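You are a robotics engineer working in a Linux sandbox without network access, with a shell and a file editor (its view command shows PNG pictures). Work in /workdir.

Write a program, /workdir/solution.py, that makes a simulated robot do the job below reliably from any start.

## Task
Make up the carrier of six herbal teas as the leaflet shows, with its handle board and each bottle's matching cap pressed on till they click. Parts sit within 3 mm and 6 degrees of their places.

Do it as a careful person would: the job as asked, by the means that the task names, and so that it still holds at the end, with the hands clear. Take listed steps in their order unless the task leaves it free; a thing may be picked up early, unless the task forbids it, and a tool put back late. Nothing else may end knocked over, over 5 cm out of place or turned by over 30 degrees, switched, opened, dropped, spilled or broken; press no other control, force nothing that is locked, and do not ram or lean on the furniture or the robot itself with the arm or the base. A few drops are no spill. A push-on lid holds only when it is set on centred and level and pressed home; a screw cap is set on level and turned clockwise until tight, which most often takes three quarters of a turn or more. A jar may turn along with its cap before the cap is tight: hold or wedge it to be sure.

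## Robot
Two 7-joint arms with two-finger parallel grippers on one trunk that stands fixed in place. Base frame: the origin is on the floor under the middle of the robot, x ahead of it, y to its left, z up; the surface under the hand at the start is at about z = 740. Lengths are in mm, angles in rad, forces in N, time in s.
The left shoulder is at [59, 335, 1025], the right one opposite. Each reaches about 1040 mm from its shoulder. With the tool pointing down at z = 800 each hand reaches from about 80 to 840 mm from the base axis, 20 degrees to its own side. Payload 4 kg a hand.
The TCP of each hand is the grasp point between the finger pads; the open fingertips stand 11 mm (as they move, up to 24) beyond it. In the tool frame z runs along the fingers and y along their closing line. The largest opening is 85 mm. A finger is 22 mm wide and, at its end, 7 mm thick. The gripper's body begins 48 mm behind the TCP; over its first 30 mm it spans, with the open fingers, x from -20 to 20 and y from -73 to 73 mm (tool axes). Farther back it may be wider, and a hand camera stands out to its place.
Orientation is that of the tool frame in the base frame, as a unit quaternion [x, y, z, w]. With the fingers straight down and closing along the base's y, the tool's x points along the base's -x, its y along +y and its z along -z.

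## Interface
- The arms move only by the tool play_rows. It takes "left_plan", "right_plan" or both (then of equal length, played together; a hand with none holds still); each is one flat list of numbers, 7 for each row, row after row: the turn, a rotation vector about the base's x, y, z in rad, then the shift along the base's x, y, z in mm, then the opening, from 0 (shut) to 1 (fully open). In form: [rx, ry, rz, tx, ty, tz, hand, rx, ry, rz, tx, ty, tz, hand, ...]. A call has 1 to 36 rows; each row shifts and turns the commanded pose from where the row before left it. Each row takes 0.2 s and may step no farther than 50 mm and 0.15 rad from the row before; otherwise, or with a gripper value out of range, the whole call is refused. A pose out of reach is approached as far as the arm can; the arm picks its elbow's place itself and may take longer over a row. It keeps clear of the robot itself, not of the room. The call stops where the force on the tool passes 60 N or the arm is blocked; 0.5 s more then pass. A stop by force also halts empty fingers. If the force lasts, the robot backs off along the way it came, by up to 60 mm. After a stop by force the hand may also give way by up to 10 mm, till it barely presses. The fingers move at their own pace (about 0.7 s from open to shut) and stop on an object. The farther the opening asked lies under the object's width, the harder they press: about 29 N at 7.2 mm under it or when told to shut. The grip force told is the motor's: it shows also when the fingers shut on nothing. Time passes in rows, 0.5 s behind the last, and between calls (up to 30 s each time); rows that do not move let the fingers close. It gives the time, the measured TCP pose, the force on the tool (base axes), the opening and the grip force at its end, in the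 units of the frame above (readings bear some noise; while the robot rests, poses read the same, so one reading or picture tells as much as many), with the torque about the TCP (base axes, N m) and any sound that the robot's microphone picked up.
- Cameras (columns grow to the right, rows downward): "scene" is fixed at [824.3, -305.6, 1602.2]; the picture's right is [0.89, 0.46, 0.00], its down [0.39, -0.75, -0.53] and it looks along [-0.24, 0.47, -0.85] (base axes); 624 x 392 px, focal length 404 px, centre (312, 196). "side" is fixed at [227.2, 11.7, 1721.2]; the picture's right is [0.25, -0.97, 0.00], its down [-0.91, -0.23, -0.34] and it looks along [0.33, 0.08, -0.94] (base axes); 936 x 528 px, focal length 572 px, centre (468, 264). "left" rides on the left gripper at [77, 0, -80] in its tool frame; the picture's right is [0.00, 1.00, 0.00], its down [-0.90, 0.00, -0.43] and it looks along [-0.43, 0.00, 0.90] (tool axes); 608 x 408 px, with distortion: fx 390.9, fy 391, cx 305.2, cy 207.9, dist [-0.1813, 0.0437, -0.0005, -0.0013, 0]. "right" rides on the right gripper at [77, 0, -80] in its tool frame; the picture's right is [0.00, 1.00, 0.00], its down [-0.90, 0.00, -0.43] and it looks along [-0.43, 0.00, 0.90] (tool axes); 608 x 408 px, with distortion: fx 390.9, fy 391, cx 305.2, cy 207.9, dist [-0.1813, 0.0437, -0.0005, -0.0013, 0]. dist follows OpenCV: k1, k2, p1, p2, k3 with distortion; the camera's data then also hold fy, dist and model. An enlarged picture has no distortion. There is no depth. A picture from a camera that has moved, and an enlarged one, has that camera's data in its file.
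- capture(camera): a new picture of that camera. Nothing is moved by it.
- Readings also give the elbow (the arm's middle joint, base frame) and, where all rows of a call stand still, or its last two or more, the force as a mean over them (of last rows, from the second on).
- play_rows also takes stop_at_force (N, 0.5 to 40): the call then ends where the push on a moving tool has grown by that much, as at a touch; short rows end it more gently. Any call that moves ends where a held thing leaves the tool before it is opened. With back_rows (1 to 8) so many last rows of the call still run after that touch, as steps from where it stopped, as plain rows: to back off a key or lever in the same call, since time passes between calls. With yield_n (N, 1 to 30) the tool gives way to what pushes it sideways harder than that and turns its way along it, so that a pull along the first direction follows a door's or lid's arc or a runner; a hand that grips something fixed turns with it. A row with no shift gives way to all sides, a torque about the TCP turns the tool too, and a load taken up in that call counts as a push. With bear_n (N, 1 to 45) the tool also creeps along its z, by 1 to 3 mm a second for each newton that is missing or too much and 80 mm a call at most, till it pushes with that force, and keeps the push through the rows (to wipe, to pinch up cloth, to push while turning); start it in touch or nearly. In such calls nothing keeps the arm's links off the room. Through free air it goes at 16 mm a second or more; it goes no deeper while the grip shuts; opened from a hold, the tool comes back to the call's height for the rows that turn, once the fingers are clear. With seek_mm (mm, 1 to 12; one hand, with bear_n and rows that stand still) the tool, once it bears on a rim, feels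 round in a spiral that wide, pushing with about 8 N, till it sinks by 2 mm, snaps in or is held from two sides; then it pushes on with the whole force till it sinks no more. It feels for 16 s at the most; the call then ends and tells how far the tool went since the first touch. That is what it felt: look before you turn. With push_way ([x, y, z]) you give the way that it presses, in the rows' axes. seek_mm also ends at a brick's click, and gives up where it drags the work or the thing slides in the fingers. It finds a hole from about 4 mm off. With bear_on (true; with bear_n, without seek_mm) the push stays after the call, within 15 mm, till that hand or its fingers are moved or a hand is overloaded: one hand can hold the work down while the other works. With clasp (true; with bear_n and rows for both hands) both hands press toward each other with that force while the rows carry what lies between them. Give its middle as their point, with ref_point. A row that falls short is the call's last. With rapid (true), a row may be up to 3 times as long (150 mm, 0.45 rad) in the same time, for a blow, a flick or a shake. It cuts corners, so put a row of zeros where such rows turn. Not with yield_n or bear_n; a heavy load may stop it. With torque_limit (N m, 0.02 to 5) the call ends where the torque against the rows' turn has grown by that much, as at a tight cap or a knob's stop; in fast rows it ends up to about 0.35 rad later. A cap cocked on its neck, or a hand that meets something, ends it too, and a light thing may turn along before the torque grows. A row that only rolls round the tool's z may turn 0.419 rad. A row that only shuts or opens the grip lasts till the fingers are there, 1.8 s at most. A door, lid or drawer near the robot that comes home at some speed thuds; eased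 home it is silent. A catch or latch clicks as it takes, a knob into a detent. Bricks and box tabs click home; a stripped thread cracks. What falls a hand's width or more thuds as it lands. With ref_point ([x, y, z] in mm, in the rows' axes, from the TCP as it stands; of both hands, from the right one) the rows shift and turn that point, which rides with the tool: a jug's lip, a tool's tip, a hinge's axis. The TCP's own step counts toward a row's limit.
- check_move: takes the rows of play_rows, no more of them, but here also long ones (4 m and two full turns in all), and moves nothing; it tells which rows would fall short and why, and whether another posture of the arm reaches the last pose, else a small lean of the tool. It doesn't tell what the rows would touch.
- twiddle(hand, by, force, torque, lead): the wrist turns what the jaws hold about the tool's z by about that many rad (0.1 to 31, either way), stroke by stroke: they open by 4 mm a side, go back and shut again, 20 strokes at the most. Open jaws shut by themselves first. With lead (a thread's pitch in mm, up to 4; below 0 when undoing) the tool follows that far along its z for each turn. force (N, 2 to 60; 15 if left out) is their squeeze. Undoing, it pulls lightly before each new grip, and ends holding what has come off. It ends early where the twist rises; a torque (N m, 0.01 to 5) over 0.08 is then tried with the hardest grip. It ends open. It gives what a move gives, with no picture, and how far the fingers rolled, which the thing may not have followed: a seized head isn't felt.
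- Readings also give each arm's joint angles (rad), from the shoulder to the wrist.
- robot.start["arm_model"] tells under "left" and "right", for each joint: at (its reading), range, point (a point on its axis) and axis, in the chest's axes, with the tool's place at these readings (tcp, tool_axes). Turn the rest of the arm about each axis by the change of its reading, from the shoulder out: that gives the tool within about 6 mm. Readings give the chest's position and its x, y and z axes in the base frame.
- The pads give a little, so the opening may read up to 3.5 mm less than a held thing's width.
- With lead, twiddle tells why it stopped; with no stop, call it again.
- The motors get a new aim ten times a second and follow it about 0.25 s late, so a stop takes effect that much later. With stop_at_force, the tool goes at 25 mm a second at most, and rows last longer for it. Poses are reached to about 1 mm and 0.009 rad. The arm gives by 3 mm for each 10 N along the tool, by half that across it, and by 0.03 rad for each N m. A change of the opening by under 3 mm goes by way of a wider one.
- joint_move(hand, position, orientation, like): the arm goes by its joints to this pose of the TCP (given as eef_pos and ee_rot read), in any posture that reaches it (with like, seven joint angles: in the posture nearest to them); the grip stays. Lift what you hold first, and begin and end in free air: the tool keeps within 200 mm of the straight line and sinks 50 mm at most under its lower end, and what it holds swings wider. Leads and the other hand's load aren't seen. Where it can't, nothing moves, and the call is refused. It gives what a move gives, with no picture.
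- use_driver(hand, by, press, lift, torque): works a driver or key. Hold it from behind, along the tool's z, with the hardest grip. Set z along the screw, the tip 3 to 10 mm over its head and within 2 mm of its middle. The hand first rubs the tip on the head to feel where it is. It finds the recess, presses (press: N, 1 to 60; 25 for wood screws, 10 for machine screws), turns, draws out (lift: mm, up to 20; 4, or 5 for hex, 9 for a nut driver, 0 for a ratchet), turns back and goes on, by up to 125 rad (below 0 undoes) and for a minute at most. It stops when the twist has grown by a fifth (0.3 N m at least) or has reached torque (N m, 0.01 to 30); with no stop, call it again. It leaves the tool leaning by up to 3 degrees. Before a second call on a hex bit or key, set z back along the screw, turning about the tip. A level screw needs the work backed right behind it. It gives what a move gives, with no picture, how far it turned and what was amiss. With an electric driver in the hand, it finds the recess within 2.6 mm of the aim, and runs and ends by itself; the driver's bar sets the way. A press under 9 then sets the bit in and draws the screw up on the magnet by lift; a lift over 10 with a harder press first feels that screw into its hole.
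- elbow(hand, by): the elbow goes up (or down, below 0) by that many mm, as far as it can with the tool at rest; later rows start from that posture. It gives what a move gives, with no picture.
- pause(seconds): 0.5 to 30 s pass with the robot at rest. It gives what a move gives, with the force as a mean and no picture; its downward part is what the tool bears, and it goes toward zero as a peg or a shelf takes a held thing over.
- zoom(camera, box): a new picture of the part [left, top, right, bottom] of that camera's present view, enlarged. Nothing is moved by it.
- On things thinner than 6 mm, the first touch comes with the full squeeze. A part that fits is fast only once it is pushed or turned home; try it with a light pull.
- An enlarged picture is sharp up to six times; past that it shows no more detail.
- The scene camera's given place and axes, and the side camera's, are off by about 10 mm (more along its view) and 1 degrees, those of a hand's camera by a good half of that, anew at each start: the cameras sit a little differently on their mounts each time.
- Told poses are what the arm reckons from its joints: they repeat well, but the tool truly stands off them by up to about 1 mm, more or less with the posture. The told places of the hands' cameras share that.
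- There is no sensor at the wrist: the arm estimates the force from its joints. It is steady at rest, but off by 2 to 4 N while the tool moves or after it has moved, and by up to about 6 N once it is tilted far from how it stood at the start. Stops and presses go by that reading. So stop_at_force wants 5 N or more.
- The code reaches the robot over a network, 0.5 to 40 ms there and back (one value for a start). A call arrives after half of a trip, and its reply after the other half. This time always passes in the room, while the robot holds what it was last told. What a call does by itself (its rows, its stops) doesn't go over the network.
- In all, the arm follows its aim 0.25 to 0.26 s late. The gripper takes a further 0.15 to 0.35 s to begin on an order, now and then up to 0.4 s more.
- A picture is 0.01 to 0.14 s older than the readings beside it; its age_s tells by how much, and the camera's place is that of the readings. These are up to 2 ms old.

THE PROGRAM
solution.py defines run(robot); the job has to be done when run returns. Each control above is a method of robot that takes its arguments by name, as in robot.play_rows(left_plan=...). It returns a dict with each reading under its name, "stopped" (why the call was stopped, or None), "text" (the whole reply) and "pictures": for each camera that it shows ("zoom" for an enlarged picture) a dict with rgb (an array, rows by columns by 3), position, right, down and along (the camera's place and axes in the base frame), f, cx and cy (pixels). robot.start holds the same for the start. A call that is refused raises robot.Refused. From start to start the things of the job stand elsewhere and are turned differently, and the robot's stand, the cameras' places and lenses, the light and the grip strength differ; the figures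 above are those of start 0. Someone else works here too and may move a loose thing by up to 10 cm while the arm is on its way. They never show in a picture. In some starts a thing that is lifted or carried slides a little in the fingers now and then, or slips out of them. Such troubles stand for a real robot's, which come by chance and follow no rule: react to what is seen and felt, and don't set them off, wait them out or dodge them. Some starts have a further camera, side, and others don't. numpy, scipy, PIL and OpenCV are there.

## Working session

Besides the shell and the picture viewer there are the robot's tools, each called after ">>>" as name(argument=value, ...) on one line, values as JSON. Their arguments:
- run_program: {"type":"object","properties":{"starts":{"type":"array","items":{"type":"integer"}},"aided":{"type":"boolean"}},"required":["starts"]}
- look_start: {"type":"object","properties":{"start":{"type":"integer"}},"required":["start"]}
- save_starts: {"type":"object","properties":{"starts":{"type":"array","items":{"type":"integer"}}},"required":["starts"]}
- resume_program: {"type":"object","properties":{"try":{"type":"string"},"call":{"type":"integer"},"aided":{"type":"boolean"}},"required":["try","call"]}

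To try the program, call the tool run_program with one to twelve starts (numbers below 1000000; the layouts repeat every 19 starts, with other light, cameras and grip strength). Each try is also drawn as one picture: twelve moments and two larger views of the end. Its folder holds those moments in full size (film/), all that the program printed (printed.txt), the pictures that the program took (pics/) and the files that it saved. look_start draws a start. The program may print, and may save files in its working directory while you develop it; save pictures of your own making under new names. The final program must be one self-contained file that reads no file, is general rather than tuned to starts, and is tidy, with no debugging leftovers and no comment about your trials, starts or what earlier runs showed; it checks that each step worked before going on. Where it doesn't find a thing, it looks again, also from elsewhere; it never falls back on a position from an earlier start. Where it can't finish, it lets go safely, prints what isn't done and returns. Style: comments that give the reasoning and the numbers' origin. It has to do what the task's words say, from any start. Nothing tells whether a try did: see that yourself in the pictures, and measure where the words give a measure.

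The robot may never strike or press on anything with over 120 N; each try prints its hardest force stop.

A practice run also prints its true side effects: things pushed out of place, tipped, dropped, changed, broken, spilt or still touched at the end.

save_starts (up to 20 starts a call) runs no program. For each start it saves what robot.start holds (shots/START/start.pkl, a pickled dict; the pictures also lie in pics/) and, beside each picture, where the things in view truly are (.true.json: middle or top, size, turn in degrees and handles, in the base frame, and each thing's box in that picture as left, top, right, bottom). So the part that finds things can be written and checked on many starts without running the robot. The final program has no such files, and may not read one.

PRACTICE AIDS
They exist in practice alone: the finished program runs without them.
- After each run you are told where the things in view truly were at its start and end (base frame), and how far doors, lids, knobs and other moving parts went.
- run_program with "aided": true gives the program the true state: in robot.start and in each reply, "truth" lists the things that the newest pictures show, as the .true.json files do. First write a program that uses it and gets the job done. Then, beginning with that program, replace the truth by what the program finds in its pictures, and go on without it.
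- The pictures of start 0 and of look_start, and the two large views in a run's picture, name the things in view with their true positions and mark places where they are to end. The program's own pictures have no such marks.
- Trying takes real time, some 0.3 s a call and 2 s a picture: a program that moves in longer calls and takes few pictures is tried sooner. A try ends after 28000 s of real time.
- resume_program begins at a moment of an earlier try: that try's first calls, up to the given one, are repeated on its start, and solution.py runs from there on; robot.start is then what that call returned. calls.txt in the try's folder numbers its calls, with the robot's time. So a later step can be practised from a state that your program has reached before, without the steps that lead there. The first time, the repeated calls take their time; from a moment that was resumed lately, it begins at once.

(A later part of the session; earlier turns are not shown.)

```bash
cd /workdir && wc -l dev/src/*.py && cat dev/src/00_head.py dev/src/30_hand.py
```

```text
   103 dev/src/00_head.py
   204 dev/src/20_vision.py
   243 dev/src/30_hand.py
   228 dev/src/40_things.py
   226 dev/src/45_fallen.py
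   219 dev/src/50_bench.py
   401 dev/src/60_rescue.py
   374 dev/src/70_job.py
  1998 total
"""Makes up the carrier of six herbal teas in the leaflet's order: two dividers,
the handle board, the yellow, red and green bottles, then their caps.

Everything is found with the hands' cameras, each first trued against its own
fingers. A part is looked at again just before it is gripped, and the carrier
just before a part goes in. Parts are lowered by touch and checked by eye.
Lengths are in mm; yaw and tilt in degrees. A pose is (place, axes as columns).
"""
import collections
import copy
import functools
import itertools

import cv2
import numpy as np
from scipy.spatial import cKDTree
from scipy.spatial.transform import Rotation as Rot

UP = np.array([0.0, 0.0, 1.0])
TABLE = 740.0   # height of the worktop
WALL = 494.0    # y of the wall at the robot's left


class Setback(Exception):
    """A step did not go as meant; the job looks again and tries anew.
    If a part is lost, place is where to look for it first."""

    def __init__(self, what, place=None):
        super().__init__(what)
        self.place = place


# ---------------------------------------------------------------- poses

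def spin(yaw):
    return Rot.from_euler('z', yaw, degrees=True).as_matrix()


def tool(yaw, tilt):
    """Tool axes: fingers down, camera on the far side, turned by yaw about the
    vertical, the wrist leaning back by tilt about the closing line."""
    return spin(yaw) @ Rot.from_euler('xy', [180, -tilt], degrees=True).as_matrix()


def turn(vector):
    return Rot.from_rotvec(vector).as_matrix()


def rotvec(axes):
    return Rot.from_matrix(axes).as_rotvec()


def heading(vector):
    return np.degrees(np.arctan2(vector[1], vector[0]))


def place(pose, points):
    return pose[0] + np.asarray(points, float) @ pose[1].T


def join(outer, inner):
    return place(outer, inner[0]), outer[1] @ inner[1]


def undo(pose):
    return -pose[0] @ pose[1], pose[1].T


def at(x, y, z, yaw=0.0):
    return np.array([x, y, z], float), spin(yaw)


def raised(pose, height):
    return pose[0] + height * UP, pose[1]


def apart(one, other):
    return np.linalg.norm((one[0] - other[0])[:2])


def backed(pose, length):
    """A tool's pose drawn back along its fingers."""
    return pose[0] - length * pose[1][:, 2], pose[1]


def along(way, count=9):
    """Poses spread over the straight legs of a way."""
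    return [(a[0] + s * (b[0] - a[0]), turn(s * rotvec(b[1] @ a[1].T)) @ a[1])
            for a, b in zip(way, way[1:]) for s in np.linspace(0, 1, count)]


def unit(vector):
    return vector / (np.linalg.norm(vector) + 1e-9)


def angle(one, other):
    return np.arccos(np.clip(unit(one) @ unit(other), -1, 1))


def lattice(*spans):
    """All combinations of (limit, step) ranges; a 0 stands for no move."""
    axes = [np.arange(-s[0], s[0] + 1e-6, s[1]) if s else [0.0] for s in spans]
    return np.stack(np.meshgrid(*axes), -1).reshape(-1, len(spans))


# ---------------------------------------------------------------- the arms

# A hand's camera in its tool frame as it is meant to be mounted: place; right, down, along.
LENS = np.array([77.0, 0.0, -80.0]), np.array([[0, 1, 0], [-0.9026, 0, -0.4305], [-0.4305, 0, 0.9026]]).T
WIDE = 85.0
# Where each hand rests, out of the other's way.
PARK = {'left': (np.array([340.0, 350, 1090]), tool(0, 0)), 'right': (np.array([360.0, -420, 1090]), tool(0, 0))}


def tip(opening):
    """How far the fingertips stand beyond the TCP: they swing on links 57 mm long."""
    return 10.8 + np.sqrt(57.15 ** 2 - (opening / 2 - 5) ** 2) - 43.04


def pad_edges(eye):
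    """Edges of the wide-open black pads (22 x 38 mm) and of their light backing."""
    y, z = 43.0, tip(WIDE)
    one = np.vstack([path((10.7, y + 1.5, z - 5), (10.7, y + 1.5, z - 36), step=1),
                     path((10.7, y + 6.65, z - 36), (10.7, y + 6.65, z - 14), step=1),
                     path((10.7, y + 3, z - 37.76), (10.7, y + 6, z - 37.76), step=0.5),
                     path((-6.5, y, z), (6.5, y, z), step=1),
                     path((-11.4, y, z - 36), (-11.4, y, z - 6), step=1)])
    return np.vstack([one, one * [1, -1, 1, -1, 1, -1]])


def skin(solid, step=12.0):
    """Points on a solid: (middle, half sizes, whether it is round about its z)."""
    middle, half, is_round = solid
    axes = [np.linspace(-1, 1, int(2 * h / step) + 2) for h in half]
    points = np.stack(np.meshgrid(*axes), -1).reshape(-1, 3)
    points = points[np.abs(points).max(1) > 0.999]
    if is_round:
        flat = points[:, :2]
        flat *= np.abs(flat).max(1, keepdims=True) / (np.linalg.norm(flat, axis=1, keepdims=True) + 1e-9)
    return np.array(middle) + points * half


def finger_hulls(opening):
    """Each pad and each link, with a little to spare, in the tool frame."""
    y, z = opening / 2, tip(opening)
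    pad = [(x, b, c) for x in (-12, 12) for b, c in
           ((y - 0.5, z), (y + 8, z), (y + 14, z - 15), (y + 14, z - 40), (y - 0.5, z - 40))]
    link = [(x, b, c) for x in (-15, 16) for b, c in
            ((y + 4, z - 38), (y + 20, z - 32), (y + 32, z - 39), (y / 2 + 58, -48),
             (y / 2 + 58, -62), (y / 2 + 4, -62))]
    return [np.array(hull) * [1, side, 1] for hull in (pad, link) for side in (1, -1)]


@functools.lru_cache(maxsize=32)
def hand_points(opening):
    """Points all over the hand and wrist, in the tool frame."""
    points = [hull[k] + share * (hull[j] - hull[k]) for hull in finger_hulls(opening)
              for k in range(len(hull)) for j in range(k) for share in (0, 0.33, 0.67, 1)]
    body = [((0, 0, -68), (20, 73, 20), False), ((0, 0, -109), (38, 38, 21), True),
            ((-42, 0, -100), (13, 14, 22), False), ((82, 0, -97), (19, 14, 19), False),
            ((41, 0, -145), (41, 46, 15), False), ((0, 0, -200), (47, 47, 70), True)]
    return np.vstack([np.unique(np.round(np.array(points) / 1.5) * 1.5, axis=0)] + [skin(s, 18) for s in body])


class Hand:
    """One arm with its camera. Rows move the commanded pose, which the robot keeps
    from call to call and follows with a small chance error. So that pose, the aim,
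    is kept here too: steering by the readings would add one such error to the next."""

    def __init__(self, robot, side):
        self.robot, self.side = robot, side
        model = robot.start['arm_model'][side]
        joints = np.array(model['point'])
        self.shoulder = joints[1] + robot.start['chest position']
        self.upper, self.fore = np.linalg.norm(joints[3] - joints[1]), np.linalg.norm(joints[5] - joints[3])
        self.length = np.linalg.norm(model['tcp'] - joints[5])
        self.skew = np.zeros(3), np.eye(3)
        self.lens, self.cast = LENS, np.ones(3)
        self.load = self.hold = None        # the thing held, and its pose in the tool frame
        self.first = None                   # that pose when it was gripped, and as it was seen then
        self.source = None                  # the tool's pose then, if the load can't be stood up so
        self.clicked, self.moves = False, 0
        self.width = 0.0                    # of the load between the pads
        self.rest = PARK[side]
        self.posture = None                 # the joint angles at rest
        self.read(robot.start)
        self.aim, self.ask = self.pose, self.opening

    def read(self, reply):
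        side = self.side
        self.told = (np.array(reply[side + '_eef_pos'], float),
                     Rot.from_quat(reply[side + '_ee_rot']).as_matrix())
        self.pose = self.told[0] + self.skew[0], self.skew[1] @ self.told[1]
        self.opening = float(reply[side + '_opening'])
        self.joints, self.elbow = reply[side + '_joint angles'], np.array(reply[side + '_elbow'])
        self.stopped = reply.get('stopped')

    def spare(self, pose):
        """How much reach is left at a pose; the last 10 mm of stretch are too slack to use."""
        return self.upper + self.fore - 10 - np.linalg.norm(backed(pose, self.length)[0] - self.shoulder)

    def forearm(self, pose):
        """The forearm's direction at a pose, with the elbow up."""
        wrist = backed(pose, self.length)[0] - self.shoulder
        far = np.linalg.norm(wrist)
        dip = np.arccos(np.clip((far ** 2 + self.fore ** 2 - self.upper ** 2) / (2 * far * self.fore), -1, 1))
        return turn(dip * unit(np.cross(UP, wrist))) @ wrist

    def strain(self, pose):
        """How near the wrist's joints are to their stops (3.05, 2.04 and 3.05 rad), or the wrist
        to the shoulder, the wall, or being straight, where it flips. Past 1 it is too near."""
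        forearm, fingers, wrist = self.forearm(pose), pose[1][:, 2], backed(pose, self.length)[0]
        hinge, bend = np.cross(forearm, fingers), angle(forearm, fingers)
        return max(angle(hinge, np.cross(UP, wrist - self.shoulder)) / 2.3, bend / 1.9,
                   angle(np.cross(fingers, hinge), pose[1][:, 0]) / 2.6,
                   300 / np.linalg.norm(forearm), (wrist[1] - WALL + 160) / 100, 0.3 / (bend + 0.01))

    def route(self, start, goal):
        """The straight way, or if that strains the wrist, one through an easy pose."""
        def worst(way):
            return max(self.strain(pose) for pose in along(way))

        if worst([start, goal]) < max(0.9, self.strain(start), self.strain(goal)) + 0.1:
            return [start, goal]
        middle = (start[0] + goal[0]) / 2
        return min(([start, self.within_reach((middle, tool(yaw, tilt))), goal]
                    for yaw in range(-90, 91, 45) for tilt in (0, 20)), key=worst)

    def within_reach(self, pose):
        """The pose, its wrist leaning toward the shoulder as far as it must to get there."""
        for _ in range(25):
            if self.spare(pose) >= 0 and angle(self.forearm(pose), pose[1][:, 2]) < 1.95:
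                break
            axis = np.cross(pose[1][:, 2], pose[0] - self.shoulder)
            pose = pose[0], turn(0.02 * axis / np.linalg.norm(axis)) @ pose[1]
        return pose

    def play(self, steps, **options):
        """Plays (turn, shift) rows; True if they all ran."""
        for k in range(0, len(steps), 36):
            part = steps[k:k + 36]
            plan = [float(v) for twist, shift in part for v in (*twist, *shift, min(1.0, self.ask / WIDE))]
            reply = self.robot.play_rows(**{self.side + '_plan': plan}, **options)
            self.read(reply)
            self.clicked |= any(line.startswith('heard') and ('snap' in line or 'click' in line)
                                for line in reply['text'].splitlines())
            if self.load and (self.opening < self.width - 3.9 or 'left the tool' in (self.stopped or '')):
                self.aim, self.moves, load, self.load = self.pose, 1, self.load, None
                raise Setback(f'the {load} has slipped out', self.pose[0])
            if self.stopped:
                # After a touch the aim stays on the rows' line, else it is the reading.
                way = sum(shift for _, shift in part)
                if 'line' in self.stopped and np.any(way) and not any(np.any(twist) for twist, _ in part):
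                    self.aim = self.aim[0] + way * ((self.pose[0] - self.aim[0]) @ way) / (way @ way), self.aim[1]
                else:
                    self.aim, self.moves = self.pose, 1
                return False
            for twist, shift in part:
                self.aim = self.aim[0] + shift, turn(twist) @ self.aim[1]
        return True

    def go(self, *poses, opening=None, pace=45.0):
        """Goes through free air by straight legs, eased at their ends, at pace mm a row."""
        self.ask = self.ask if opening is None else opening
        steps = []
        for start, goal in zip((self.aim,) + poses, poses):
            shift, twist = goal[0] - start[0], rotvec(goal[1] @ start[1].T)
            rows = max(np.linalg.norm(shift) / pace, np.linalg.norm(twist) / (pace * 0.003))
            share = np.ones(int(np.ceil(rows + 1.0)) if rows > 0.4 else 1)
            share[[0, -1]] = 0.5
            steps += [(twist * s, shift * s) for s in share / share.sum()]
        if not self.play(steps):
            raise Setback('a move was stopped: ' + self.stopped)
        off, askew = self.pose[0] - self.aim[0], rotvec(self.pose[1] @ self.aim[1].T)
        if np.linalg.norm(off) > 4.0 or np.linalg.norm(askew) > 0.04:
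            self.aim, self.moves = self.pose, 1
            raise Setback('the arm fell short')
        # The aim began as one reading: a running mean of the later ones trues it.
        self.moves += 1
        share = max(0.15, 1.0 / (self.moves + 1))
        self.aim = self.aim[0] + share * off, turn(share * askew) @ self.aim[1]

    def lift_elbow(self):
        """Over many moves the elbow drifts sideways, the left one toward the wall."""
        side = np.cross(UP, backed(self.pose, self.length)[0] - self.shoulder)
        if abs((self.elbow - self.shoulder) @ side) > 45 * np.linalg.norm(side):
            self.read(self.robot.elbow(hand=self.side, by=150))
            dbg('elbow', self.elbow, self.joints, self.pose[0] - self.aim[0])

    def feel(self, force, *legs, way=-UP):
        """Moves by legs of (mm, mm a row) until a touch; True if it touched."""
        steps = []
        for length, pace in legs:
            n = int(np.ceil(length / pace))
            steps += [(np.zeros(3), way * length / n) for _ in range(n)]
        return not self.play(steps, stop_at_force=force)

    def grip(self, opening):
        self.ask = opening
        self.play([(np.zeros(3), np.zeros(3))] * 2)

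    def let_go(self, opening):
        """Opens in two goes: the loose pads keep a part upright while it settles."""
        self.load = None
        self.grip(self.width + 3)
        self.grip(opening)

    def picture(self):
        return self.robot.capture(camera=self.side)['pictures'][self.side]

    def calibrate(self, pictures):
        """The camera sits up to 2 cm and a degree off its mount. The open fingers,
        which it always sees, show where it is. True if they were made out."""
        self.cast = colour_cast(pictures)
        views = [View(picture, self.cast, LENS) for picture in pictures]
        ways = lattice((18, 1.5), (18, 1.5), (27, 3), 0, 0, 0)
        fits = [fit(views, pad_edges, GREY, nudge(view, pad_edges, GREY, at(0, 0, 0), ways),
                    (5, 5, 5, 0.02, 0.02, 0.02), 3) for view in views[-2:]]
        pose, agree = max(fits, key=lambda found: found[1])
        self.lens = join(undo(pose), LENS)
        dbg('calib', self.side, agree, self.lens[0] - LENS[0], self.cast)
        return agree > 0.7

    def view(self, picture):
        """A picture as a view from the trued camera, less the fingers."""
        told = np.array(picture['position']), np.column_stack([picture[k] for k in ('right', 'down', 'along')])
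        pose = join((told[0], Rot.from_matrix(told[1]).as_matrix()), undo(LENS))
        view = View(picture, self.cast, join(pose, self.lens))
        view.tool = pose
        return view.without([place(pose, hull) for hull in finger_hulls(self.opening)])

    def look(self):
        """A new view. The camera's told place and the tool's differ by a millimetre
        or so with the posture; the aim is kept in the camera's reckoning."""
        view = self.view(self.picture())
        self.aim = self.aim[0] + view.tool[0] - self.pose[0], view.tool[1] @ self.pose[1].T @ self.aim[1]
        self.skew = view.tool[0] - self.told[0], view.tool[1] @ self.told[1].T
        self.pose = view.tool
        return view

    def carrying(self, pose):
        """The tool's pose that brings the load to a pose."""
        return join(pose, undo(self.hold))

    def load_points(self):
        return place(self.hold, self.load.points()) if self.load else np.zeros((0, 3))
```

```bash
cd /workdir && cat dev/src/50_bench.py dev/src/60_rescue.py
```

```text
# ---------------------------------------------------------------- the bench

# The leaflet's steps: kind, colour and seat in the carrier, whose red dot is at +y.
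# Cells lie 60 mm apart; a cap that is home has its foot 113.5 mm over its bottle's.
CELLS = [(colour, x, y) for colour, y in (('yellow', 60), ('red', 0), ('green', -60)) for x in (30, -30)]
STEPS = ([('divider', None, (0, y, FLOOR, 0)) for y in (30, -30)] + [('handle', None, (0, 0, FLOOR, 90))]
         + [('bottle', colour, (x, y, FLOOR, 0)) for colour, x, y in CELLS]
         + [('cap', colour, (x, y, FLOOR + 113.5, 0)) for colour, x, y in CELLS])
# Openings on the way to a part and on letting go: what the neighbours leave room for.
OPENING = {'divider': (24, 22), 'handle': (25, 25), 'bottle': (52, 46), 'cap': (56, 50)}
TOP = TABLE + FLOOR + HEIGHT['handle']      # nothing stands taller
# The left camera's x and y at z = 1150, and the tool's tilt: at 25 it looks straight down.
SURVEY = [(590, 310, 12), (700, 310, 25), (700, 80, 25), (700, -100, 25), (590, -60, 12), (570, 130, 15)]
ELSEWHERE = [(520, 230, 0), (640, 390, 18), (750, 200, 32), (730, -20, 32), (640, -150, 15), (520, -80, 0)]


def grip_on(kind, tilt, shift):
    """The tool's pose in a part's frame as it grips it, shifted along the part's x."""
    lean, axes = np.radians(tilt), tool(0, tilt)
    if kind in OUTLINE:     # a point 12 mm up the pads, 9 mm under the top edge
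        up, height = 12, HEIGHT[kind] - 9
    elif kind == 'bottle':  # flat on the neck, the pads' corners just over the collar at 112
        up, height = 4, 117 + 8 * np.tan(lean)
    else:                   # the pads' corners 3 mm over the cap's foot
        up, height = 3, 6 + 11 * np.sin(lean)
    return np.array([shift, 0, height]) - axes[:, 2] * (tip(WIDTH[kind]) - up), axes


class Bench:
    """Knows where things are, and moves the hands among them."""

    def __init__(self, robot):
        self.robot = robot
        self.left, self.right = Hand(robot, 'left'), Hand(robot, 'right')
        self.carrier = self.rack = None
        self.loose, self.fallen, self.placed = [], [], []
        self.unseen = []    # boards that may still stand where they did, behind one that has fallen
        self.views = []     # those of the last survey
        self.tried = []     # grips on fallen parts: the tool's pose, the part's middle
        self.awkward = []   # standing parts, once for each time that they could not be taken
        self.retaken = []   # boards that were found standing at a new place
        self.upset = False  # after a setback, till all that is needed stands ready again
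        self.lost = None    # where a part was last seen or felt
        self.vain = 0       # searches of the whole worktop that found nothing
        self.dot = None     # 1 or -1: the carrier stands with its red dot to the left or right

    def other(self, hand):
        return self.right if hand is self.left else self.left

    def user(self, kind):
        """The hand that puts in parts of a kind."""
        return self.right if kind == 'handle' else self.left

    def things(self):
        return [t for t in (self.carrier, self.rack) if t] + self.loose + self.unseen + self.fallen + self.placed

    def move_carrier(self, pose):
        self.carrier.pose = pose
        for thing in self.placed:
            thing.pose = join(pose, thing.seat)

    def outside(self, thing):
        return (np.abs(place(undo(self.carrier.pose), thing.pose[0])[:2]) > (65.5, 95.5)).any()

    def goal(self, seat):
        x, y, z, yaw = seat
        return join(self.carrier.pose, at(x, self.dot * y, z, yaw))

    def clearance(self, points, but=None):
        gaps = [t.gaps(points).min() for t in self.things()
                if t is not but and np.linalg.norm(t.pose[0] - points[0]) < 450]
        return min(gaps + [WALL - 8 - points[:, 1].max()])

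    def choose(self, hand, thing, goal):
        """The grip, and the part's turn here and at its goal, with most room round the hand.
        It must reach a little above both, where the part moves straight. Gives (cost, ...)."""
        board = thing.kind in OUTLINE
        points = [hand_points(opening) for opening in OPENING[thing.kind]]

        def cheapest(pose, yaws, grip, rise, points):
            best = np.inf, pose
            for yaw in yaws:
                turned = pose[0], pose[1] @ spin(yaw)
                there, absolute = join(turned, grip), heading(turned[1][:, 0])
                if abs(absolute) < 115 and hand.spare(raised(there, rise)) > 0:
                    room = self.clearance(place(there, points), thing)
                    if room > 1:
                        cost = 30 / min(room, 20) + abs(absolute) / 100 + 5 * max(0, hand.strain(there) - 1)
                        best = min(best, (cost, turned), key=lambda found: found[0])
            return best

        best = (np.inf,)
        for tilt in {'divider': (25, 30, 35, 20), 'handle': (40, 43, 46, 49)}.get(thing.kind, range(6, 36, 3)):
            for shift in (0,) if board else (0, 2, 4):
                grip = grip_on(thing.kind, tilt, shift)
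                cost = abs(tilt - 25) / 20 if board else tilt / 12 + shift / 3
                put = cheapest(goal, (0, 180) if board else (0, -8, 8), grip, 72, points[1])
                if cost + put[0] < best[0]:
                    here = thing.pose if board else at(*thing.pose[0])
                    take = cheapest(here, (0, 180) if board else range(-75, 76, 15), grip, 30, points[0])
                    best = min(best, (cost + put[0] + take[0], grip, take[1], put[1]), key=lambda found: found[0])
        return best

    def handy(self, thing):
        """Whether a standing part can be taken and put in its seat with room to spare."""
        seat = next(step[2] for step in STEPS[len(self.placed):] if step[:2] == (thing.kind, thing.colour))
        return self.choose(self.user(thing.kind), thing, self.goal(seat))[0] < (9 if thing.kind in OUTLINE else 16)

    def travel(self, hand, goal=None, opening=None, above=False):
        """Up, across and down; with above, it stops over the goal. Anything may have been
        moved since it was seen, so the crossing is over the tallest thing there is. Boards
        only move between the rack and the carrier, and are carried just over those."""
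        fingers, load = hand_points(round(hand.opening)), hand.load_points()

        def under(height, pose):
            return max(0.0, height - place(pose, np.vstack([fingers, load]))[:, 2].min())

        def free(pose):
            return (self.clearance(place(pose, load)) > 9 and self.clearance(place(pose, fingers)) > 1 and
                    all(t.gaps(place(pose, load)).min() > 30 for t in self.loose if t.kind == 'bottle'))

        low = (TABLE + 32, TABLE + 92) if goal and hand.load and hand.load.kind in OUTLINE and hand.first else ()
        for height in low + (TOP + 14,):
            way = hand.route(*(hand.within_reach(raised(p, under(height, p))) for p in (hand.aim, goal or hand.aim)))
            dip = max(under(height - 8, pose) for pose in along(way))
            way = [hand.within_reach(raised(pose, dip)) for pose in way]
            if height > TOP or all(free(pose) for pose in along(way, 15)):
                break
        # The first 30 mm are straight up, before the wrist leans for reach.
        way.insert(0, hand.within_reach(raised(hand.aim, min(30, under(height, hand.aim)))))
        way += [goal] if goal and not above else []
        way = [b for a, b in zip([hand.aim] + way, way)
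               if np.linalg.norm(a[0] - b[0]) + 100 * np.linalg.norm(a[1] - b[1]) > 0.5]
        hand.go(*way or [hand.aim], opening=opening, pace=30 if hand.load else 45)
        hand.lift_elbow()

    def park(self, hand):
        """Takes a hand to its rest, and there to its usual posture if the wrist has flipped."""
        self.travel(hand, hand.rest)
        if np.abs(np.subtract(hand.joints, hand.posture)).max() > 1.5:
            dbg('POSTURE', hand.joints, hand.posture)
            hand.read(self.robot.joint_move(hand=hand.side, position=hand.rest[0].tolist(), like=hand.posture,
                                            orientation=Rot.from_matrix(hand.rest[1]).as_quat().tolist()))
            hand.aim, hand.moves = hand.pose, 1

    def look_from(self, hand, x, y, z, tilt):
        camera = np.array([x, y, z], float), tool(0, tilt)
        self.travel(hand, hand.within_reach(join(camera, (-LENS[0], np.eye(3)))), WIDE)
        return hand.look()

    def unfold(self, hand):
        """At the start the last joint is near its stop. Half a turn, away from the stop,
        brings the camera to the far side; the pictures on the way true the camera."""
        pictures = [self.robot.start['pictures'][hand.side]]
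        left = hand is self.left
        yaw = 90 if (hand.joints[6] > 0) != left else -90
        for y, axes in ((150 if left else -220, tool(yaw, 5)), (320 if left else -380, tool(0, 5 if left else 15))):
            hand.go((np.array([480.0, y, 1030]), axes), opening=WIDE)
            pictures.append(hand.picture())
        hand.posture = hand.joints
        for shift in (40, -80, 40):
            if hand.calibrate(pictures):
                break
            hand.go((hand.aim[0] + [shift, 0, 0], hand.aim[1]))
            pictures.append(hand.picture())
        return [hand.view(picture) for picture in pictures]

    def missing(self, wanted):
        """The sorts of part that the steps want and that aren't standing anywhere."""
        have, lacking = [(t.kind, t.colour) for t in self.loose], []
        for step in wanted:
            have.remove(step[:2]) if step[:2] in have else lacking.append(step[:2])
        return lacking

    def survey(self, wanted, views=()):
        """Finds the carrier and all parts that stand loose. If fewer are seen than
        the steps still to do want, it looks from elsewhere too."""
        self.views, before = list(views), [t for t in self.loose + self.unseen if t.kind in OUTLINE]
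        views, carrier = self.views, None
        for places in (SURVEY, ELSEWHERE):
            views += [self.look_from(self.left, x, y, 1150, tilt) for x, y, tilt in places]
            hidden = [hull for t in self.placed for hull in t.hulls(TABLE + HEIGHT['carrier'] + 13)]
            carrier = find_carrier(views, hidden, self.carrier) or carrier
            if not carrier:
                continue
            self.carrier = carrier
            self.move_carrier(carrier.pose)
            found = find_bottles(views, (600, 150), (300, 340))
            found += [cap for colour in TINT for cap in find_caps(views, colour, (600, 70), (300, 410))]
            for kind in {step[0] for step in wanted} & set(OUTLINE):
                found += find_boards(views, kind, [t.pose for t in before if t.kind == kind])
            self.loose = [t for t in found if self.outside(t)]
            self.unseen = [t for t in before if (t.kind, None) in self.missing(wanted)
                           and all(apart(t.pose, seen.pose) > 30 for seen in self.loose)]
            dividers = [t.pose for t in self.loose if t.kind == 'divider']
            if len(dividers) == 2 and not self.rack:        # its middle slot is the one on the right
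                self.rack = Thing('rack', min(dividers, key=lambda pose: pose[0][1]))
            dbg('survey', self.carrier.pose[0], heading(self.carrier.pose[1][:, 0]), [(str(t), t.pose[0].round().tolist()) for t in self.loose], 'missing', self.missing(wanted))
            if not self.missing(wanted):
                break
        if not carrier:
            raise Setback('the carrier was not found')

    def find_dot(self):
        """The red dot is on one long face, 80 mm from its middle and 37 up. If that spot
        of the near face is bare wood, the carrier stands the other way round."""
        spot, views = place(self.carrier.pose, [-65.5, 80, 37] + lattice(0, (3, 1.5), (3, 1.5))), list(self.views)
        hidden = [hull for t in self.loose if t.pose[0][0] < spot[0, 0] for hull in t.hulls()]
        for aside in (0, -90, 90, None):
            seen = [shares(view.without(hidden).colours(spot)) for view in views
                    if unit(spot[0] - view.eye) @ self.carrier.pose[1][:, 0] > 0.15]
            dbg('dot', ['%.2f/%.2f' % (s['red'], s['wood']) for s in seen])
            if any(s['red'] > 0.3 for s in seen):
                return 1
            if aside is not None:
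                views.append(self.look_from(self.left, spot[0, 0] - 110, spot[0, 1] + aside, 1100, 18))
        return -1 if any(s['wood'] > 0.9 for s in seen) else 1


# ---------------------------------------------------------------- getting parts back

SITES = [(730, -70), (650, 120), (560, -90), (680, -240), (690, 310), (500, 280), (470, 60), (500, -300)]
MEETING = np.array([460.0, -60, 1000])      # where a part changes hands, over the low caps
Pinch = collections.namedtuple('Pinch', 'pose middle width least deeper cost')


@functools.lru_cache(maxsize=None)
def pinches(kind):
    """All ways to hold a part, in its own frame. Each begins as the middle between the pads,
    their closing line, the way in, the width, and how far past the middle the pads'
    leading corner must get and may get. The pose is that of the fingertips."""
    x, y, z = np.eye(3)
    turns = [spin(yaw) for yaw in range(0, 180, 15)]
    if kind in OUTLINE:
        rows = outline(kind)
        inward = np.cross(rows[:, 3:], y)
        ways = [(row[:3] + 9 * way, y, way, 5, 9, 12) for row, way in zip(rows[::4], inward[::4])
                if Thing(kind, at(0, 0, 0)).gaps(row[None, :3] - 3 * way)[0] > 0]
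        # Flat, a divider is held across its height and the handle by the bar over its hole.
        height, width, half = (33, 66, 44) if kind == 'divider' else (160.5, 19, 22)
        ways += [(shift * x + height * z, z, way, width, 0.5, 11)
                 for shift in range(-half, half + 1, 11) for way in (y, -y)]
    elif kind == 'bottle':
        ways = [(height * z, a @ y, side * a @ x, width, 9, 13) for a in turns for side in (1, -1)
                for height, width in ((25, 50.6), (45, 50.6), (58, 50.6), (72, 50.6), (119, 31))]
        ways += [(118 * z, a @ y, -z, 31, 4, 5) for a in turns]
    else:
        ways = [(7.25 * z, a @ y, side * z, 38, 1, 5) for a in turns for side in (1, -1)]
        ways += [(7.25 * z, z, side * a @ x, 14.5, -4, 2) for a in turns[::2] for side in (1, -1)]
    found = []
    for middle, line, way, width, least, most in ways:
        for lean in np.radians([0, 12, -12, 24, -24, 36, -36, 46, -46] + [4, -4, 8, -8] * (least < 1)):
            fingers = turn(lean * line) @ way
            tips = middle + fingers * (least - 11 * abs(np.sin(lean))) / np.cos(lean)
            # The farther the weight hangs from the pads, the sooner the part swings in them.
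            cost = abs(lean) + np.linalg.norm(middle - 0.45 * HEIGHT[kind] * z) / HEIGHT[kind]
            found += [Pinch((tips, np.column_stack([np.cross(side * line, fingers), side * line, fingers])),
< truncated lines 260-363 >
...  ways.append((pinch.cost + 20 / min(room, 30), pinch))
        best = np.inf, None, None
        for cost, pinch in sorted(ways, key=lambda way: way[0])[:12]:
            across = unit(pinch.pose[1][:, 2] - held[1][:, 2])      # toward the giver's wrist
            for yaw in (-30, 0, 30):
                side = spin(yaw) @ [0, 1 if giver is self.left else -1, 0]
                level = Rot.align_vectors([side], [across])[0].as_matrix()
                for roll in np.radians(np.arange(0, 360, 20)):
                    axes = turn(roll * side) @ level
                    pose = MEETING - axes @ (held[0] + pinch.pose[0]) / 2, axes
                    tools = join(pose, held), join(pose, closed(pinch))
                    strain = max(giver.strain(tools[0]), taker.strain(tools[1]))
                    rising = max(t[1][2, 2] for t in tools)
                    # An open bottle's mouth never points down.
                    if strain < 1 and rising < 0.1 and (kind != 'bottle' or axes[2, 2] > -0.1):
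                        best = min(best, (cost + 2 * strain + rising, pinch, pose), key=lambda found: found[0])
        return best[1:]

    def close_on(self, hand, thing, pinch):
        """From 45 mm before a pinch: looks, feels its way in as deep as it may, and grips."""
        giver = self.other(hand)
        view = hand.look()
        if giver.load is thing:
            view = view.without([place(giver.pose, hull) for hull in finger_hulls(giver.opening)])
        pose, agree = fit_freely([view], thing.kind, thing.pose, 2.0, 0.0)
        dbg('close_on', thing, pose[0] - thing.pose[0], '%.2f' % agree)
        if agree < 0.2:
            raise Setback(f'the {thing} has moved', thing.middle())
        thing.pose = pose if agree > 0.4 else thing.pose
        tips = join(thing.pose, pinch.pose)
        way, ready = tips[1][:, 2], backed(tips, tip(spread(pinch)))
        hand.go(backed(ready, 35), pace=15)
        touched = hand.feel(7, (27, 3), (8 + pinch.deeper, 1), way=way)
        short = (ready[0] - hand.pose[0]) @ way
        dbg('felt', touched, '%.1f' % short)
        if short > (1.0 if 0 < pinch.least < 1 else 2.5):
            raise Setback(f'the fingers touched something on the way to the {thing}', thing.middle())
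        # The tips swing forward as the fingers close.
        hand.go(backed(hand.pose if touched else hand.aim, tip(pinch.width) - tip(spread(pinch))), pace=10)
        hand.grip(0)
        for back in (5, 3) if pinch.width == 5 else ():
            if hand.opening > pinch.width + 3:      # the pads hold what it leans on too: a shallower grip
                dbg('SHALLOWER', hand.opening)
                hand.grip(hand.opening + 4)
                hand.go(backed(hand.aim, back), pace=10)
                hand.grip(0)
        if abs(hand.opening - pinch.width) > 3.8:
            raise Setback(f'the fingers missed the {thing}', thing.middle())
        # The pads have squared the part and brought it to their middle.
        hold = undo(backed(pinch.pose, (tips[0] - hand.pose[0]) @ way))
        hand.load, hand.hold, hand.width, hand.first = thing, hold, pinch.width, None
        hand.source = None if upright(pinch) else hand.pose

    def review(self, hand):
        """Looks with both cameras how the load really sits: it may have swung about the
        closing line, which the holder's alone can't tell. Gives that swing."""
        own, load = hand.look(), hand.load
        views = own, self.other(hand).look().without([place(own.tool, h) for h in finger_hulls(hand.opening)])
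        pivot = join(own.tool, at(0, 0, tip(hand.width) - 10))
        within = join(undo(pivot), join(own.tool, hand.hold))

        def edges(eye):
            rows = silhouette(load.kind, place(undo(within), eye))
            return np.c_[place(within, rows[:, :3]), rows[:, 3:] @ within[1].T]

        fits = []
        for swing in np.arange(-0.75, 0.8, 0.15):
            start = join(pivot, (np.zeros(3), turn((0, swing, 0))))
            start = nudge(views[1], edges, None, start, lattice((8, 2), 0, (8, 2), 0, (0.06, 0.03), 0))
            pose, agree = fit(views, edges, None, start, (2, 0.7, 2, 0.01, 0.05, 0.01))
            fits.append((agree - 0.15 * abs(swing), pose))
        agree, pose = max(fits + [(fit(views, edges, None, pivot, (1, 0.7, 1, 0.01, 0.01, 0.01))[1] + 0.04, pivot)],
                          key=lambda found: found[0])
        dbg('review', load, '%.2f' % agree, place(undo(pivot), pose[0]), np.degrees(rotvec(pivot[1].T @ pose[1])))
        shift, axes = join(undo(pivot), pose if agree > 0.33 else pivot)
        swing = rotvec(axes) * (0, 1, 0)
        load.pose = join(join(pivot, (shift * (1, 0, 1), turn(swing))), within)
        hand.hold = join(undo(own.tool), load.pose)
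        return abs(swing[1])

    def hand_over(self, giver, given):
        """The other hand takes the load over in the air. If the load
        has swung in the pads, the meeting is planned anew."""
        taker, thing = self.other(giver), giver.load
        for last in (False, False, True):
            pinch, pose = self.meeting(giver, thing.kind, given._replace(pose=backed(undo(giver.hold), -tip(given.width))))
            if not pinch:
                raise Setback(f'the {thing} cannot change hands as it is held')
            self.travel(giver, giver.carrying(pose))
            ready = backed(join(pose, pinch.pose), tip(spread(pinch)))
            taker.go(*taker.route(taker.aim, backed(ready, 130))[1:], opening=spread(pinch), pace=30)
            if self.review(giver) < 0.15 or last:
                break
            self.park(taker)
        taker.go(backed(join(thing.pose, pinch.pose), tip(spread(pinch)) + 45), pace=20)
        self.close_on(taker, thing, pinch)
        giver.let_go(min(WIDE, giver.width + 14))
        giver.go(backed(giver.aim, 30), backed(giver.aim, 110), pace=15)
        self.park(giver)

    def spots(self, hand):
        """Free places on the worktop for the load, those with most room round them first.
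        Places from which it is hard to take again come last."""
        load = hand.load
        points = load.points()
        foot = np.unique(points[:, :2].round(), axis=0) @ np.eye(2, 3)
        others = np.vstack([hull for t in self.things() for hull in t.hulls()])
        places = lattice((165, 15), (315, 15), (180, 15)) + (585, 115, 0)
        feet = np.einsum('kij,nj->kni', spin(places[:, 2:])[:, :2], foot) + places[:, None, :2]
        # The gripper passes over the caps and the rack, but needs room beside taller things.
        low, high = (cKDTree(some[:, :2]).query(feet)[0].min(1) for some in (others, others[others[:, 2] > TABLE + 30]))
        cost = 50 / np.clip(low, 1, 30) + 250 / np.clip(high, 1, 110) + np.linalg.norm(places[:, :2] - hand.aim[0][:2], axis=1) / 300
        around = (foot[:, None] + lattice((8, 4), (8, 4), 0)).reshape(-1, 3)
        fingers, awkward = hand_points(round(hand.width + 20)), []
        for k in np.argsort(cost + 99 * (low < 11))[:min(2500, (low >= 11).sum())]:
            pose = at(*places[k, :2], TABLE, places[k, 2])
            there = hand.carrying(pose)
            if (hand.spare(raised(there, 30)) > 0 and hand.strain(there) < 1 and bare(self.views, place(pose, around))
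                    and self.clearance(place(there, fingers)) > 6):
                if len(awkward) < 150 and not self.handy(Thing(load.kind, pose, load.colour)):
                    awkward.append(pose)
                else:
                    yield pose
        yield from awkward

    def set_down(self, hand):
        """Stands the load on the worktop, by touch. A board stands on its edge."""
        load, taken = hand.load, []
        for pose in self.spots(hand):
            if any(apart(pose, other) < 60 for other in taken):
                continue
            dbg('set_down', load, pose[0], heading(pose[1][:, 0]))
            self.travel(hand, hand.within_reach(raised(hand.carrying(pose), 30)), above=True)
            hand.go(hand.within_reach(raised(hand.carrying(pose), 60)), raised(hand.carrying(pose), 28), pace=20)
            hand.feel(7, (14, 3), (24, 1.5))
            over = join(hand.pose, hand.hold)[0][2] - TABLE
            dbg('stood %.1f' % over)
            hand.go(hand.pose)
            taken.append(pose)
            if over < 11 or len(taken) > 3:
                hand.let_go(hand.width + 20)
                load.pose = pose
                self.loose.append(load)
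                hand.go(backed(hand.aim, 25), raised(backed(hand.aim, 25), 20), pace=12)
                return
        raise Setback(f'there is no free place for the {load}')

    def lay_back(self, hand):
        """Lays the load where and as it was picked up, by touch."""
        self.travel(hand, hand.within_reach(raised(hand.source, 40)))
        hand.feel(7, (45, 2))
        hand.let_go(min(WIDE, hand.width + 10))
        hand.go(backed(hand.pose, 45), pace=12)

    def best_way(self, thing, cloud):
        """The hand and pinch for a part, if there is one from which it can be stood up."""
        for _, hand, pinch in self.pick_ways(thing, cloud)[:12]:
            if upright(pinch) or self.meeting(hand, thing.kind, pinch)[0]:
                return hand, pinch
        return None, None

    def press_on(self, hand, tips, opening, force):
        """Brings the fingertips down on something by touch; tips is their pose on it."""
        self.park(self.other(hand))
        self.travel(hand, hand.within_reach(raised(backed(tips, tip(opening)), 25)), opening)
        return hand.feel(force, (12, 3), (34, 1.0))

    def slides(self, thing, cloud, opening):
        """Ways to draw a part aside, as (hand, its fingertips' pose, shift), those that end on
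        open worktop first. It may shove caps on its way, but nothing else."""
        body, tree = place(thing.pose, thing.points()), cKDTree(cloud)
        others = [t for t in self.things() if t is not thing and t.kind != 'cap']
        plan = cKDTree(np.vstack([cloud] + [hull for t in others for hull in t.hulls()])[:, :2])

        def hits(points):
            return ((np.min([t.gaps(points) for t in others], 0) < -2) | (tree.query(points)[0] < 2.5)).sum()

        def crowding(shift):
            x, y, _ = thing.middle() + shift
            afar = max(0, abs(x - 580) - 120) + max(0, abs(y - 100) - 280)      # from where the hands work well
            return np.exp(-plan.query((body + shift)[:, :2])[0] / 25).mean() + (afar + np.linalg.norm(shift) / 3) / 300

        def can_draw(hand, tips, way):
            poses = [backed((tips[0] + s, tips[1]), tip(opening)) for s in (*way[::3], way[-1])]
            if any(hand.spare(raised(pose, 25)) < 0 or hand.strain(pose) > 1 for pose in poses):
                return False
            points = np.vstack([place(raised(pose, 7), hand_points(opening)) for pose in poses])
            return self.clearance(points, thing) > 2 and tree.query(points, distance_upper_bound=4)[0].min() > 3

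        tops = thing.middle() + np.outer((0, 35, -35) if thing.kind in OUTLINE else (0,), thing.pose[1][:, 0])
        tops[:, 2] = [body[np.linalg.norm((body - top)[:, :2], axis=1) < 22, 2].max() for top in tops]
        grips = [(hand, (top, tool(yaw, tilt))) for top in tops for tilt in (5, 15, 25, 35)
                 for yaw in (0, -30, 30, -60, 60) for hand in (self.left, self.right)]
        at_first = hits(body)
        for shift in sorted((s for s in lattice((135, 15), (135, 15), 0) if np.linalg.norm(s) > 25), key=crowding):
            way = np.outer(np.linspace(0, 1, int(np.linalg.norm(shift) / 5)), shift)
            if all(hits(body + s) <= at_first + 2 for s in way):
                yield from itertools.islice(((*grip, shift) for grip in grips if can_draw(*grip, way)), 1)

    def draw_aside(self, thing, cloud):
        """Draws a part, with the fingertips pressed on its top, to where it can be gripped."""
        opening, here = 30 * (thing.kind in OUTLINE), thing.pose
        ways = list(itertools.islice(self.slides(thing, cloud, opening), 30))
        if not ways:
            raise Setback(f'the {thing} cannot be gripped as it lies', thing.middle())

        def cost(way):
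            thing.pose = here[0] + way[2], here[1]
            if thing.kind in OUTLINE and abs(here[1][2, 1]) > 0.9:
                thing.pose = laid_flat(thing)
            return min([cost for cost, *_ in self.pick_ways(thing, cloud)[:1]], default=99)

        hand, tips, shift = ways[np.argmin([cost(way) + rank / 30 for rank, way in enumerate(ways)])]
        thing.pose = here[0] + shift, here[1]
        dbg('DRAW', hand.side, thing, tips[0], shift, len(ways))
        self.lost = thing.middle()
        if self.press_on(hand, tips, opening, 7):
            rows = int(np.linalg.norm(shift) / 5)
            hand.play([(np.zeros(3), shift / rows)] * rows, bear_n=8)
        hand.play([(np.zeros(3), 6 * UP)] * 4)
        hand.aim, hand.moves = hand.pose, 1     # the tool has crept to keep its push

    def make_room(self, thing, cloud):
        """Moves away a standing part that bars a pinch, or else the fallen part itself."""
        loose, self.loose = self.loose, []
        pinch = self.best_way(thing, cloud)[1]
        self.loose = loose
        if pinch and loose:
            points = place(thing.pose, reaching(pinch))
            barring = min(loose, key=lambda t: t.gaps(points).min())
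            if barring.gaps(points).min() < 1 and self.best_way(barring, cloud)[1]:
                self.loose.remove(barring)
                self.fallen.append(barring)
                return self.rescue(barring, cloud)
        return self.draw_aside(thing, cloud)

    def rescue(self, thing, cloud):
        """Picks a part up as it lies, changes hands if it can't be stood up so, and sets it down.
        Two grips that failed at one place mean that something unseen is in the way."""
        hand, pinch = self.best_way(thing, cloud)
        if not pinch:
            return self.make_room(thing, cloud)
        if sum(np.linalg.norm(thing.middle() - middle) < 12 for _, middle in self.tried) % 3 == 2:
            self.tried.append((thing.pose, thing.middle()))
            return self.draw_aside(thing, cloud)
        ready = backed(join(thing.pose, pinch.pose), tip(spread(pinch)))
        dbg('RESCUE', hand.side, pinch.middle, pinch.width, 'tilt %.0f' % np.degrees(angle(ready[1][:, 2], -UP)), '' if upright(pinch) else 'handover')
        self.tried.append((join(thing.pose, closed(pinch)), thing.middle()))
        self.park(self.other(hand))
        self.travel(hand, hand.within_reach(backed(ready, 45)), spread(pinch))
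        self.close_on(hand, thing, pinch)
        self.fallen.remove(thing)
        hand.feel(25, (25, 3), way=UP)
        if not upright(pinch):
            self.hand_over(hand, pinch)
            hand = self.other(hand)
        self.set_down(hand)
        self.park(hand)
```

```bash
cd /workdir && sed -n 36,150p dev/src/60_rescue.py
```

```text
            fingers = turn(lean * line) @ way
            tips = middle + fingers * (least - 11 * abs(np.sin(lean))) / np.cos(lean)
            # The farther the weight hangs from the pads, the sooner the part swings in them.
            cost = abs(lean) + np.linalg.norm(middle - 0.45 * HEIGHT[kind] * z) / HEIGHT[kind]
            found += [Pinch((tips, np.column_stack([np.cross(side * line, fingers), side * line, fingers])),
                            middle, width, least, most - least, cost) for side in (1, -1)]
    return found


def spread(pinch):
    """The opening on the way in."""
    return round(pinch.width + (14 if pinch.width == 5 else 10))


def closed(pinch):
    return backed(pinch.pose, tip(pinch.width))


def reaching(pinch):
    """Points of the open hand at a pinch and on its way in."""
    points = hand_points(spread(pinch))
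    return np.vstack([place(backed(pinch.pose, tip(spread(pinch)) + back), points) for back in (0, 15, 45)])


def upright(pinch):
    """Whether the part can be set on its foot from that pinch, the wrist leaning by 47 degrees at most."""
    return pinch.pose[1][2, 2] < -0.68 and abs(pinch.pose[1][2, 1]) < 0.1


def bare(views, points):
    """Whether most views that have these points of the worktop show it grey and without an edge."""
    votes = []
    for view in views:
        uv = view.pixels(points)
        if view.sees(uv).all():
            rise = [np.abs(view.read(view.rgb, uv + d) - view.read(view.rgb, uv - d)).mean(1) for d in 2 * np.eye(2)]
            votes.append(np.max(rise) < 22 and shares(view.read(view.rgb, uv))['grey'] > 0.97)
    return len(votes) and np.mean(votes) > 0.3


class Rescuer(Bench):
    """Finds a part that has fallen, however it lies, and stands it on the worktop again."""

    def scan(self, x, y):
        hand, x = self.left if y > -110 else self.right, np.clip(x, 520, 720)
        self.park(self.other(hand))
        views = [self.look_from(hand, x + dx, min(y, 360) + dy, 1110, 25 if x > 600 else 15)
                 for dx, dy in ((0, 0), (40, 0), (0, 40), (-40, 0), (0, -40))]
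        return views[0], stereo(views)

    def seek(self, kind, colour):
        """Scans where a part was lost and then all over, each time from other places.
        Gives the part and the cloud of all else."""
        views, cloud = list(self.views), np.zeros((0, 3))
        known = [t for t in self.things() if t not in self.unseen]
        for site in ([] if self.lost is None else [self.lost[:2]]) + SITES:
            site = np.add(site, ((0, 0), (-35, 55), (35, -55))[self.vain % 3])
            view, points = self.scan(*site)
            views, cloud = views + [view], np.vstack([cloud, points])
            agree, thing = find_fallen(nearest(views, view.eye, 6), points, kind, colour, known)
            dbg('seek', kind, site, '%.2f' % agree, thing.middle() if agree else '')
            if agree > 0.4 and np.linalg.norm(thing.middle()[:2] - site) > 70:
                view, points = self.scan(*thing.middle()[:2])
                views, cloud = views + [view], np.vstack([cloud, points])
                agree, thing = find_fallen(nearest(views, view.eye, 6), points, kind, colour, known, [thing.pose])
            if agree > (0.42 if kind == 'bottle' else 0.52):
                dbg('FOUND', thing, '%.2f' % agree, thing.middle(), 'tilt %.0f' % np.degrees(angle(thing.pose[1][:, 2], UP)))
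                cloud = cloud[cloud[:, 2] > TABLE + 7]
                return thing, cloud[np.min([t.gaps(cloud) for t in known + [thing]], 0) > 5]
        self.vain += 1
        raise Setback(f'no {Thing(kind, None, colour)} was found')

    def pick_ways(self, thing, cloud):
        """The pinches that a hand can get to, as (cost, hand, pinch), the best first."""
        tree, alone, ways = cKDTree(cloud), Thing(thing.kind, at(0, 0, 0)), []
        for pinch in pinches(thing.kind):
            pose = join(thing.pose, closed(pinch))
            tilt = angle(pose[1][:, 2], -UP)
            hands = [hand for hand in (self.left, self.right)
                     if tilt < 1.05 and hand.spare(raised(pose, 10)) > 0 and hand.strain(pose) < 1]
            points = reaching(pinch) if hands else None
            if not hands or alone.gaps(points).min() < 1:
                continue
            points = place(thing.pose, points)
            room = min(self.clearance(points, thing), tree.query(points, distance_upper_bound=12)[0].min() - 1.5)
            if room > 0.3 and points[:, 2].min() > TABLE - 1.5:
                tried = sum(np.linalg.norm(pose[0] - p) + 40 * np.linalg.norm(pose[1] - a) < 25
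                            for (p, a), _ in self.tried)
                # A full bottle held beside its middle swings down in the pads as it is lifted.
                lever = np.linalg.norm((place(thing.pose, pinch.middle) - thing.middle())[:2]) * (thing.kind == 'bottle')
                # Where the worktop stops the fingers, leaning pads hold a board by their corners only.
                shallow = 10 * tilt * (thing.kind in OUTLINE and points[:, 2].min() < TABLE + 5)
                cost = (pinch.cost + tilt + 3 / min(room, 8) + 2 * tried + 1.5 * (not upright(pinch))
                        + (lever / 30) ** 2 + shallow)
                ways += [(cost + hand.strain(pose) + 10 / (10 + hand.spare(pose)), hand, pinch) for hand in hands]
        return sorted(ways, key=lambda way: way[0])

    def meeting(self, giver, kind, given):
        """How the other hand can take over so that it can stand the part up: its pinch,
        and the part's pose in the air in which both wrists are most at ease."""
        taker, alone, ways = self.other(giver), Thing(kind, at(0, 0, 0)), []
        held = closed(given)
        tree = cKDTree(np.vstack([place(held, hand_points(round(given.width))), reaching(given)]))
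        for pinch in filter(upright, pinches(kind)):
            points = reaching(pinch)
            between = angle(held[1][:, 2], pinch.pose[1][:, 2])
            room = tree.query(points, distance_upper_bound=30)[0].min() if between > 1.2 else 0
            if room > (6 if kind == 'cap' else 9) and alone.gaps(points).min() > 1:
                ways.append((pinch.cost + 20 / min(room, 30), pinch))
        best = np.inf, None, None
        for cost, pinch in sorted(ways, key=lambda way: way[0])[:12]:
            across = unit(pinch.pose[1][:, 2] - held[1][:, 2])      # toward the giver's wrist
            for yaw in (-30, 0, 30):
                side = spin(yaw) @ [0, 1 if giver is self.left else -1, 0]
                level = Rot.align_vectors([side], [across])[0].as_matrix()
```

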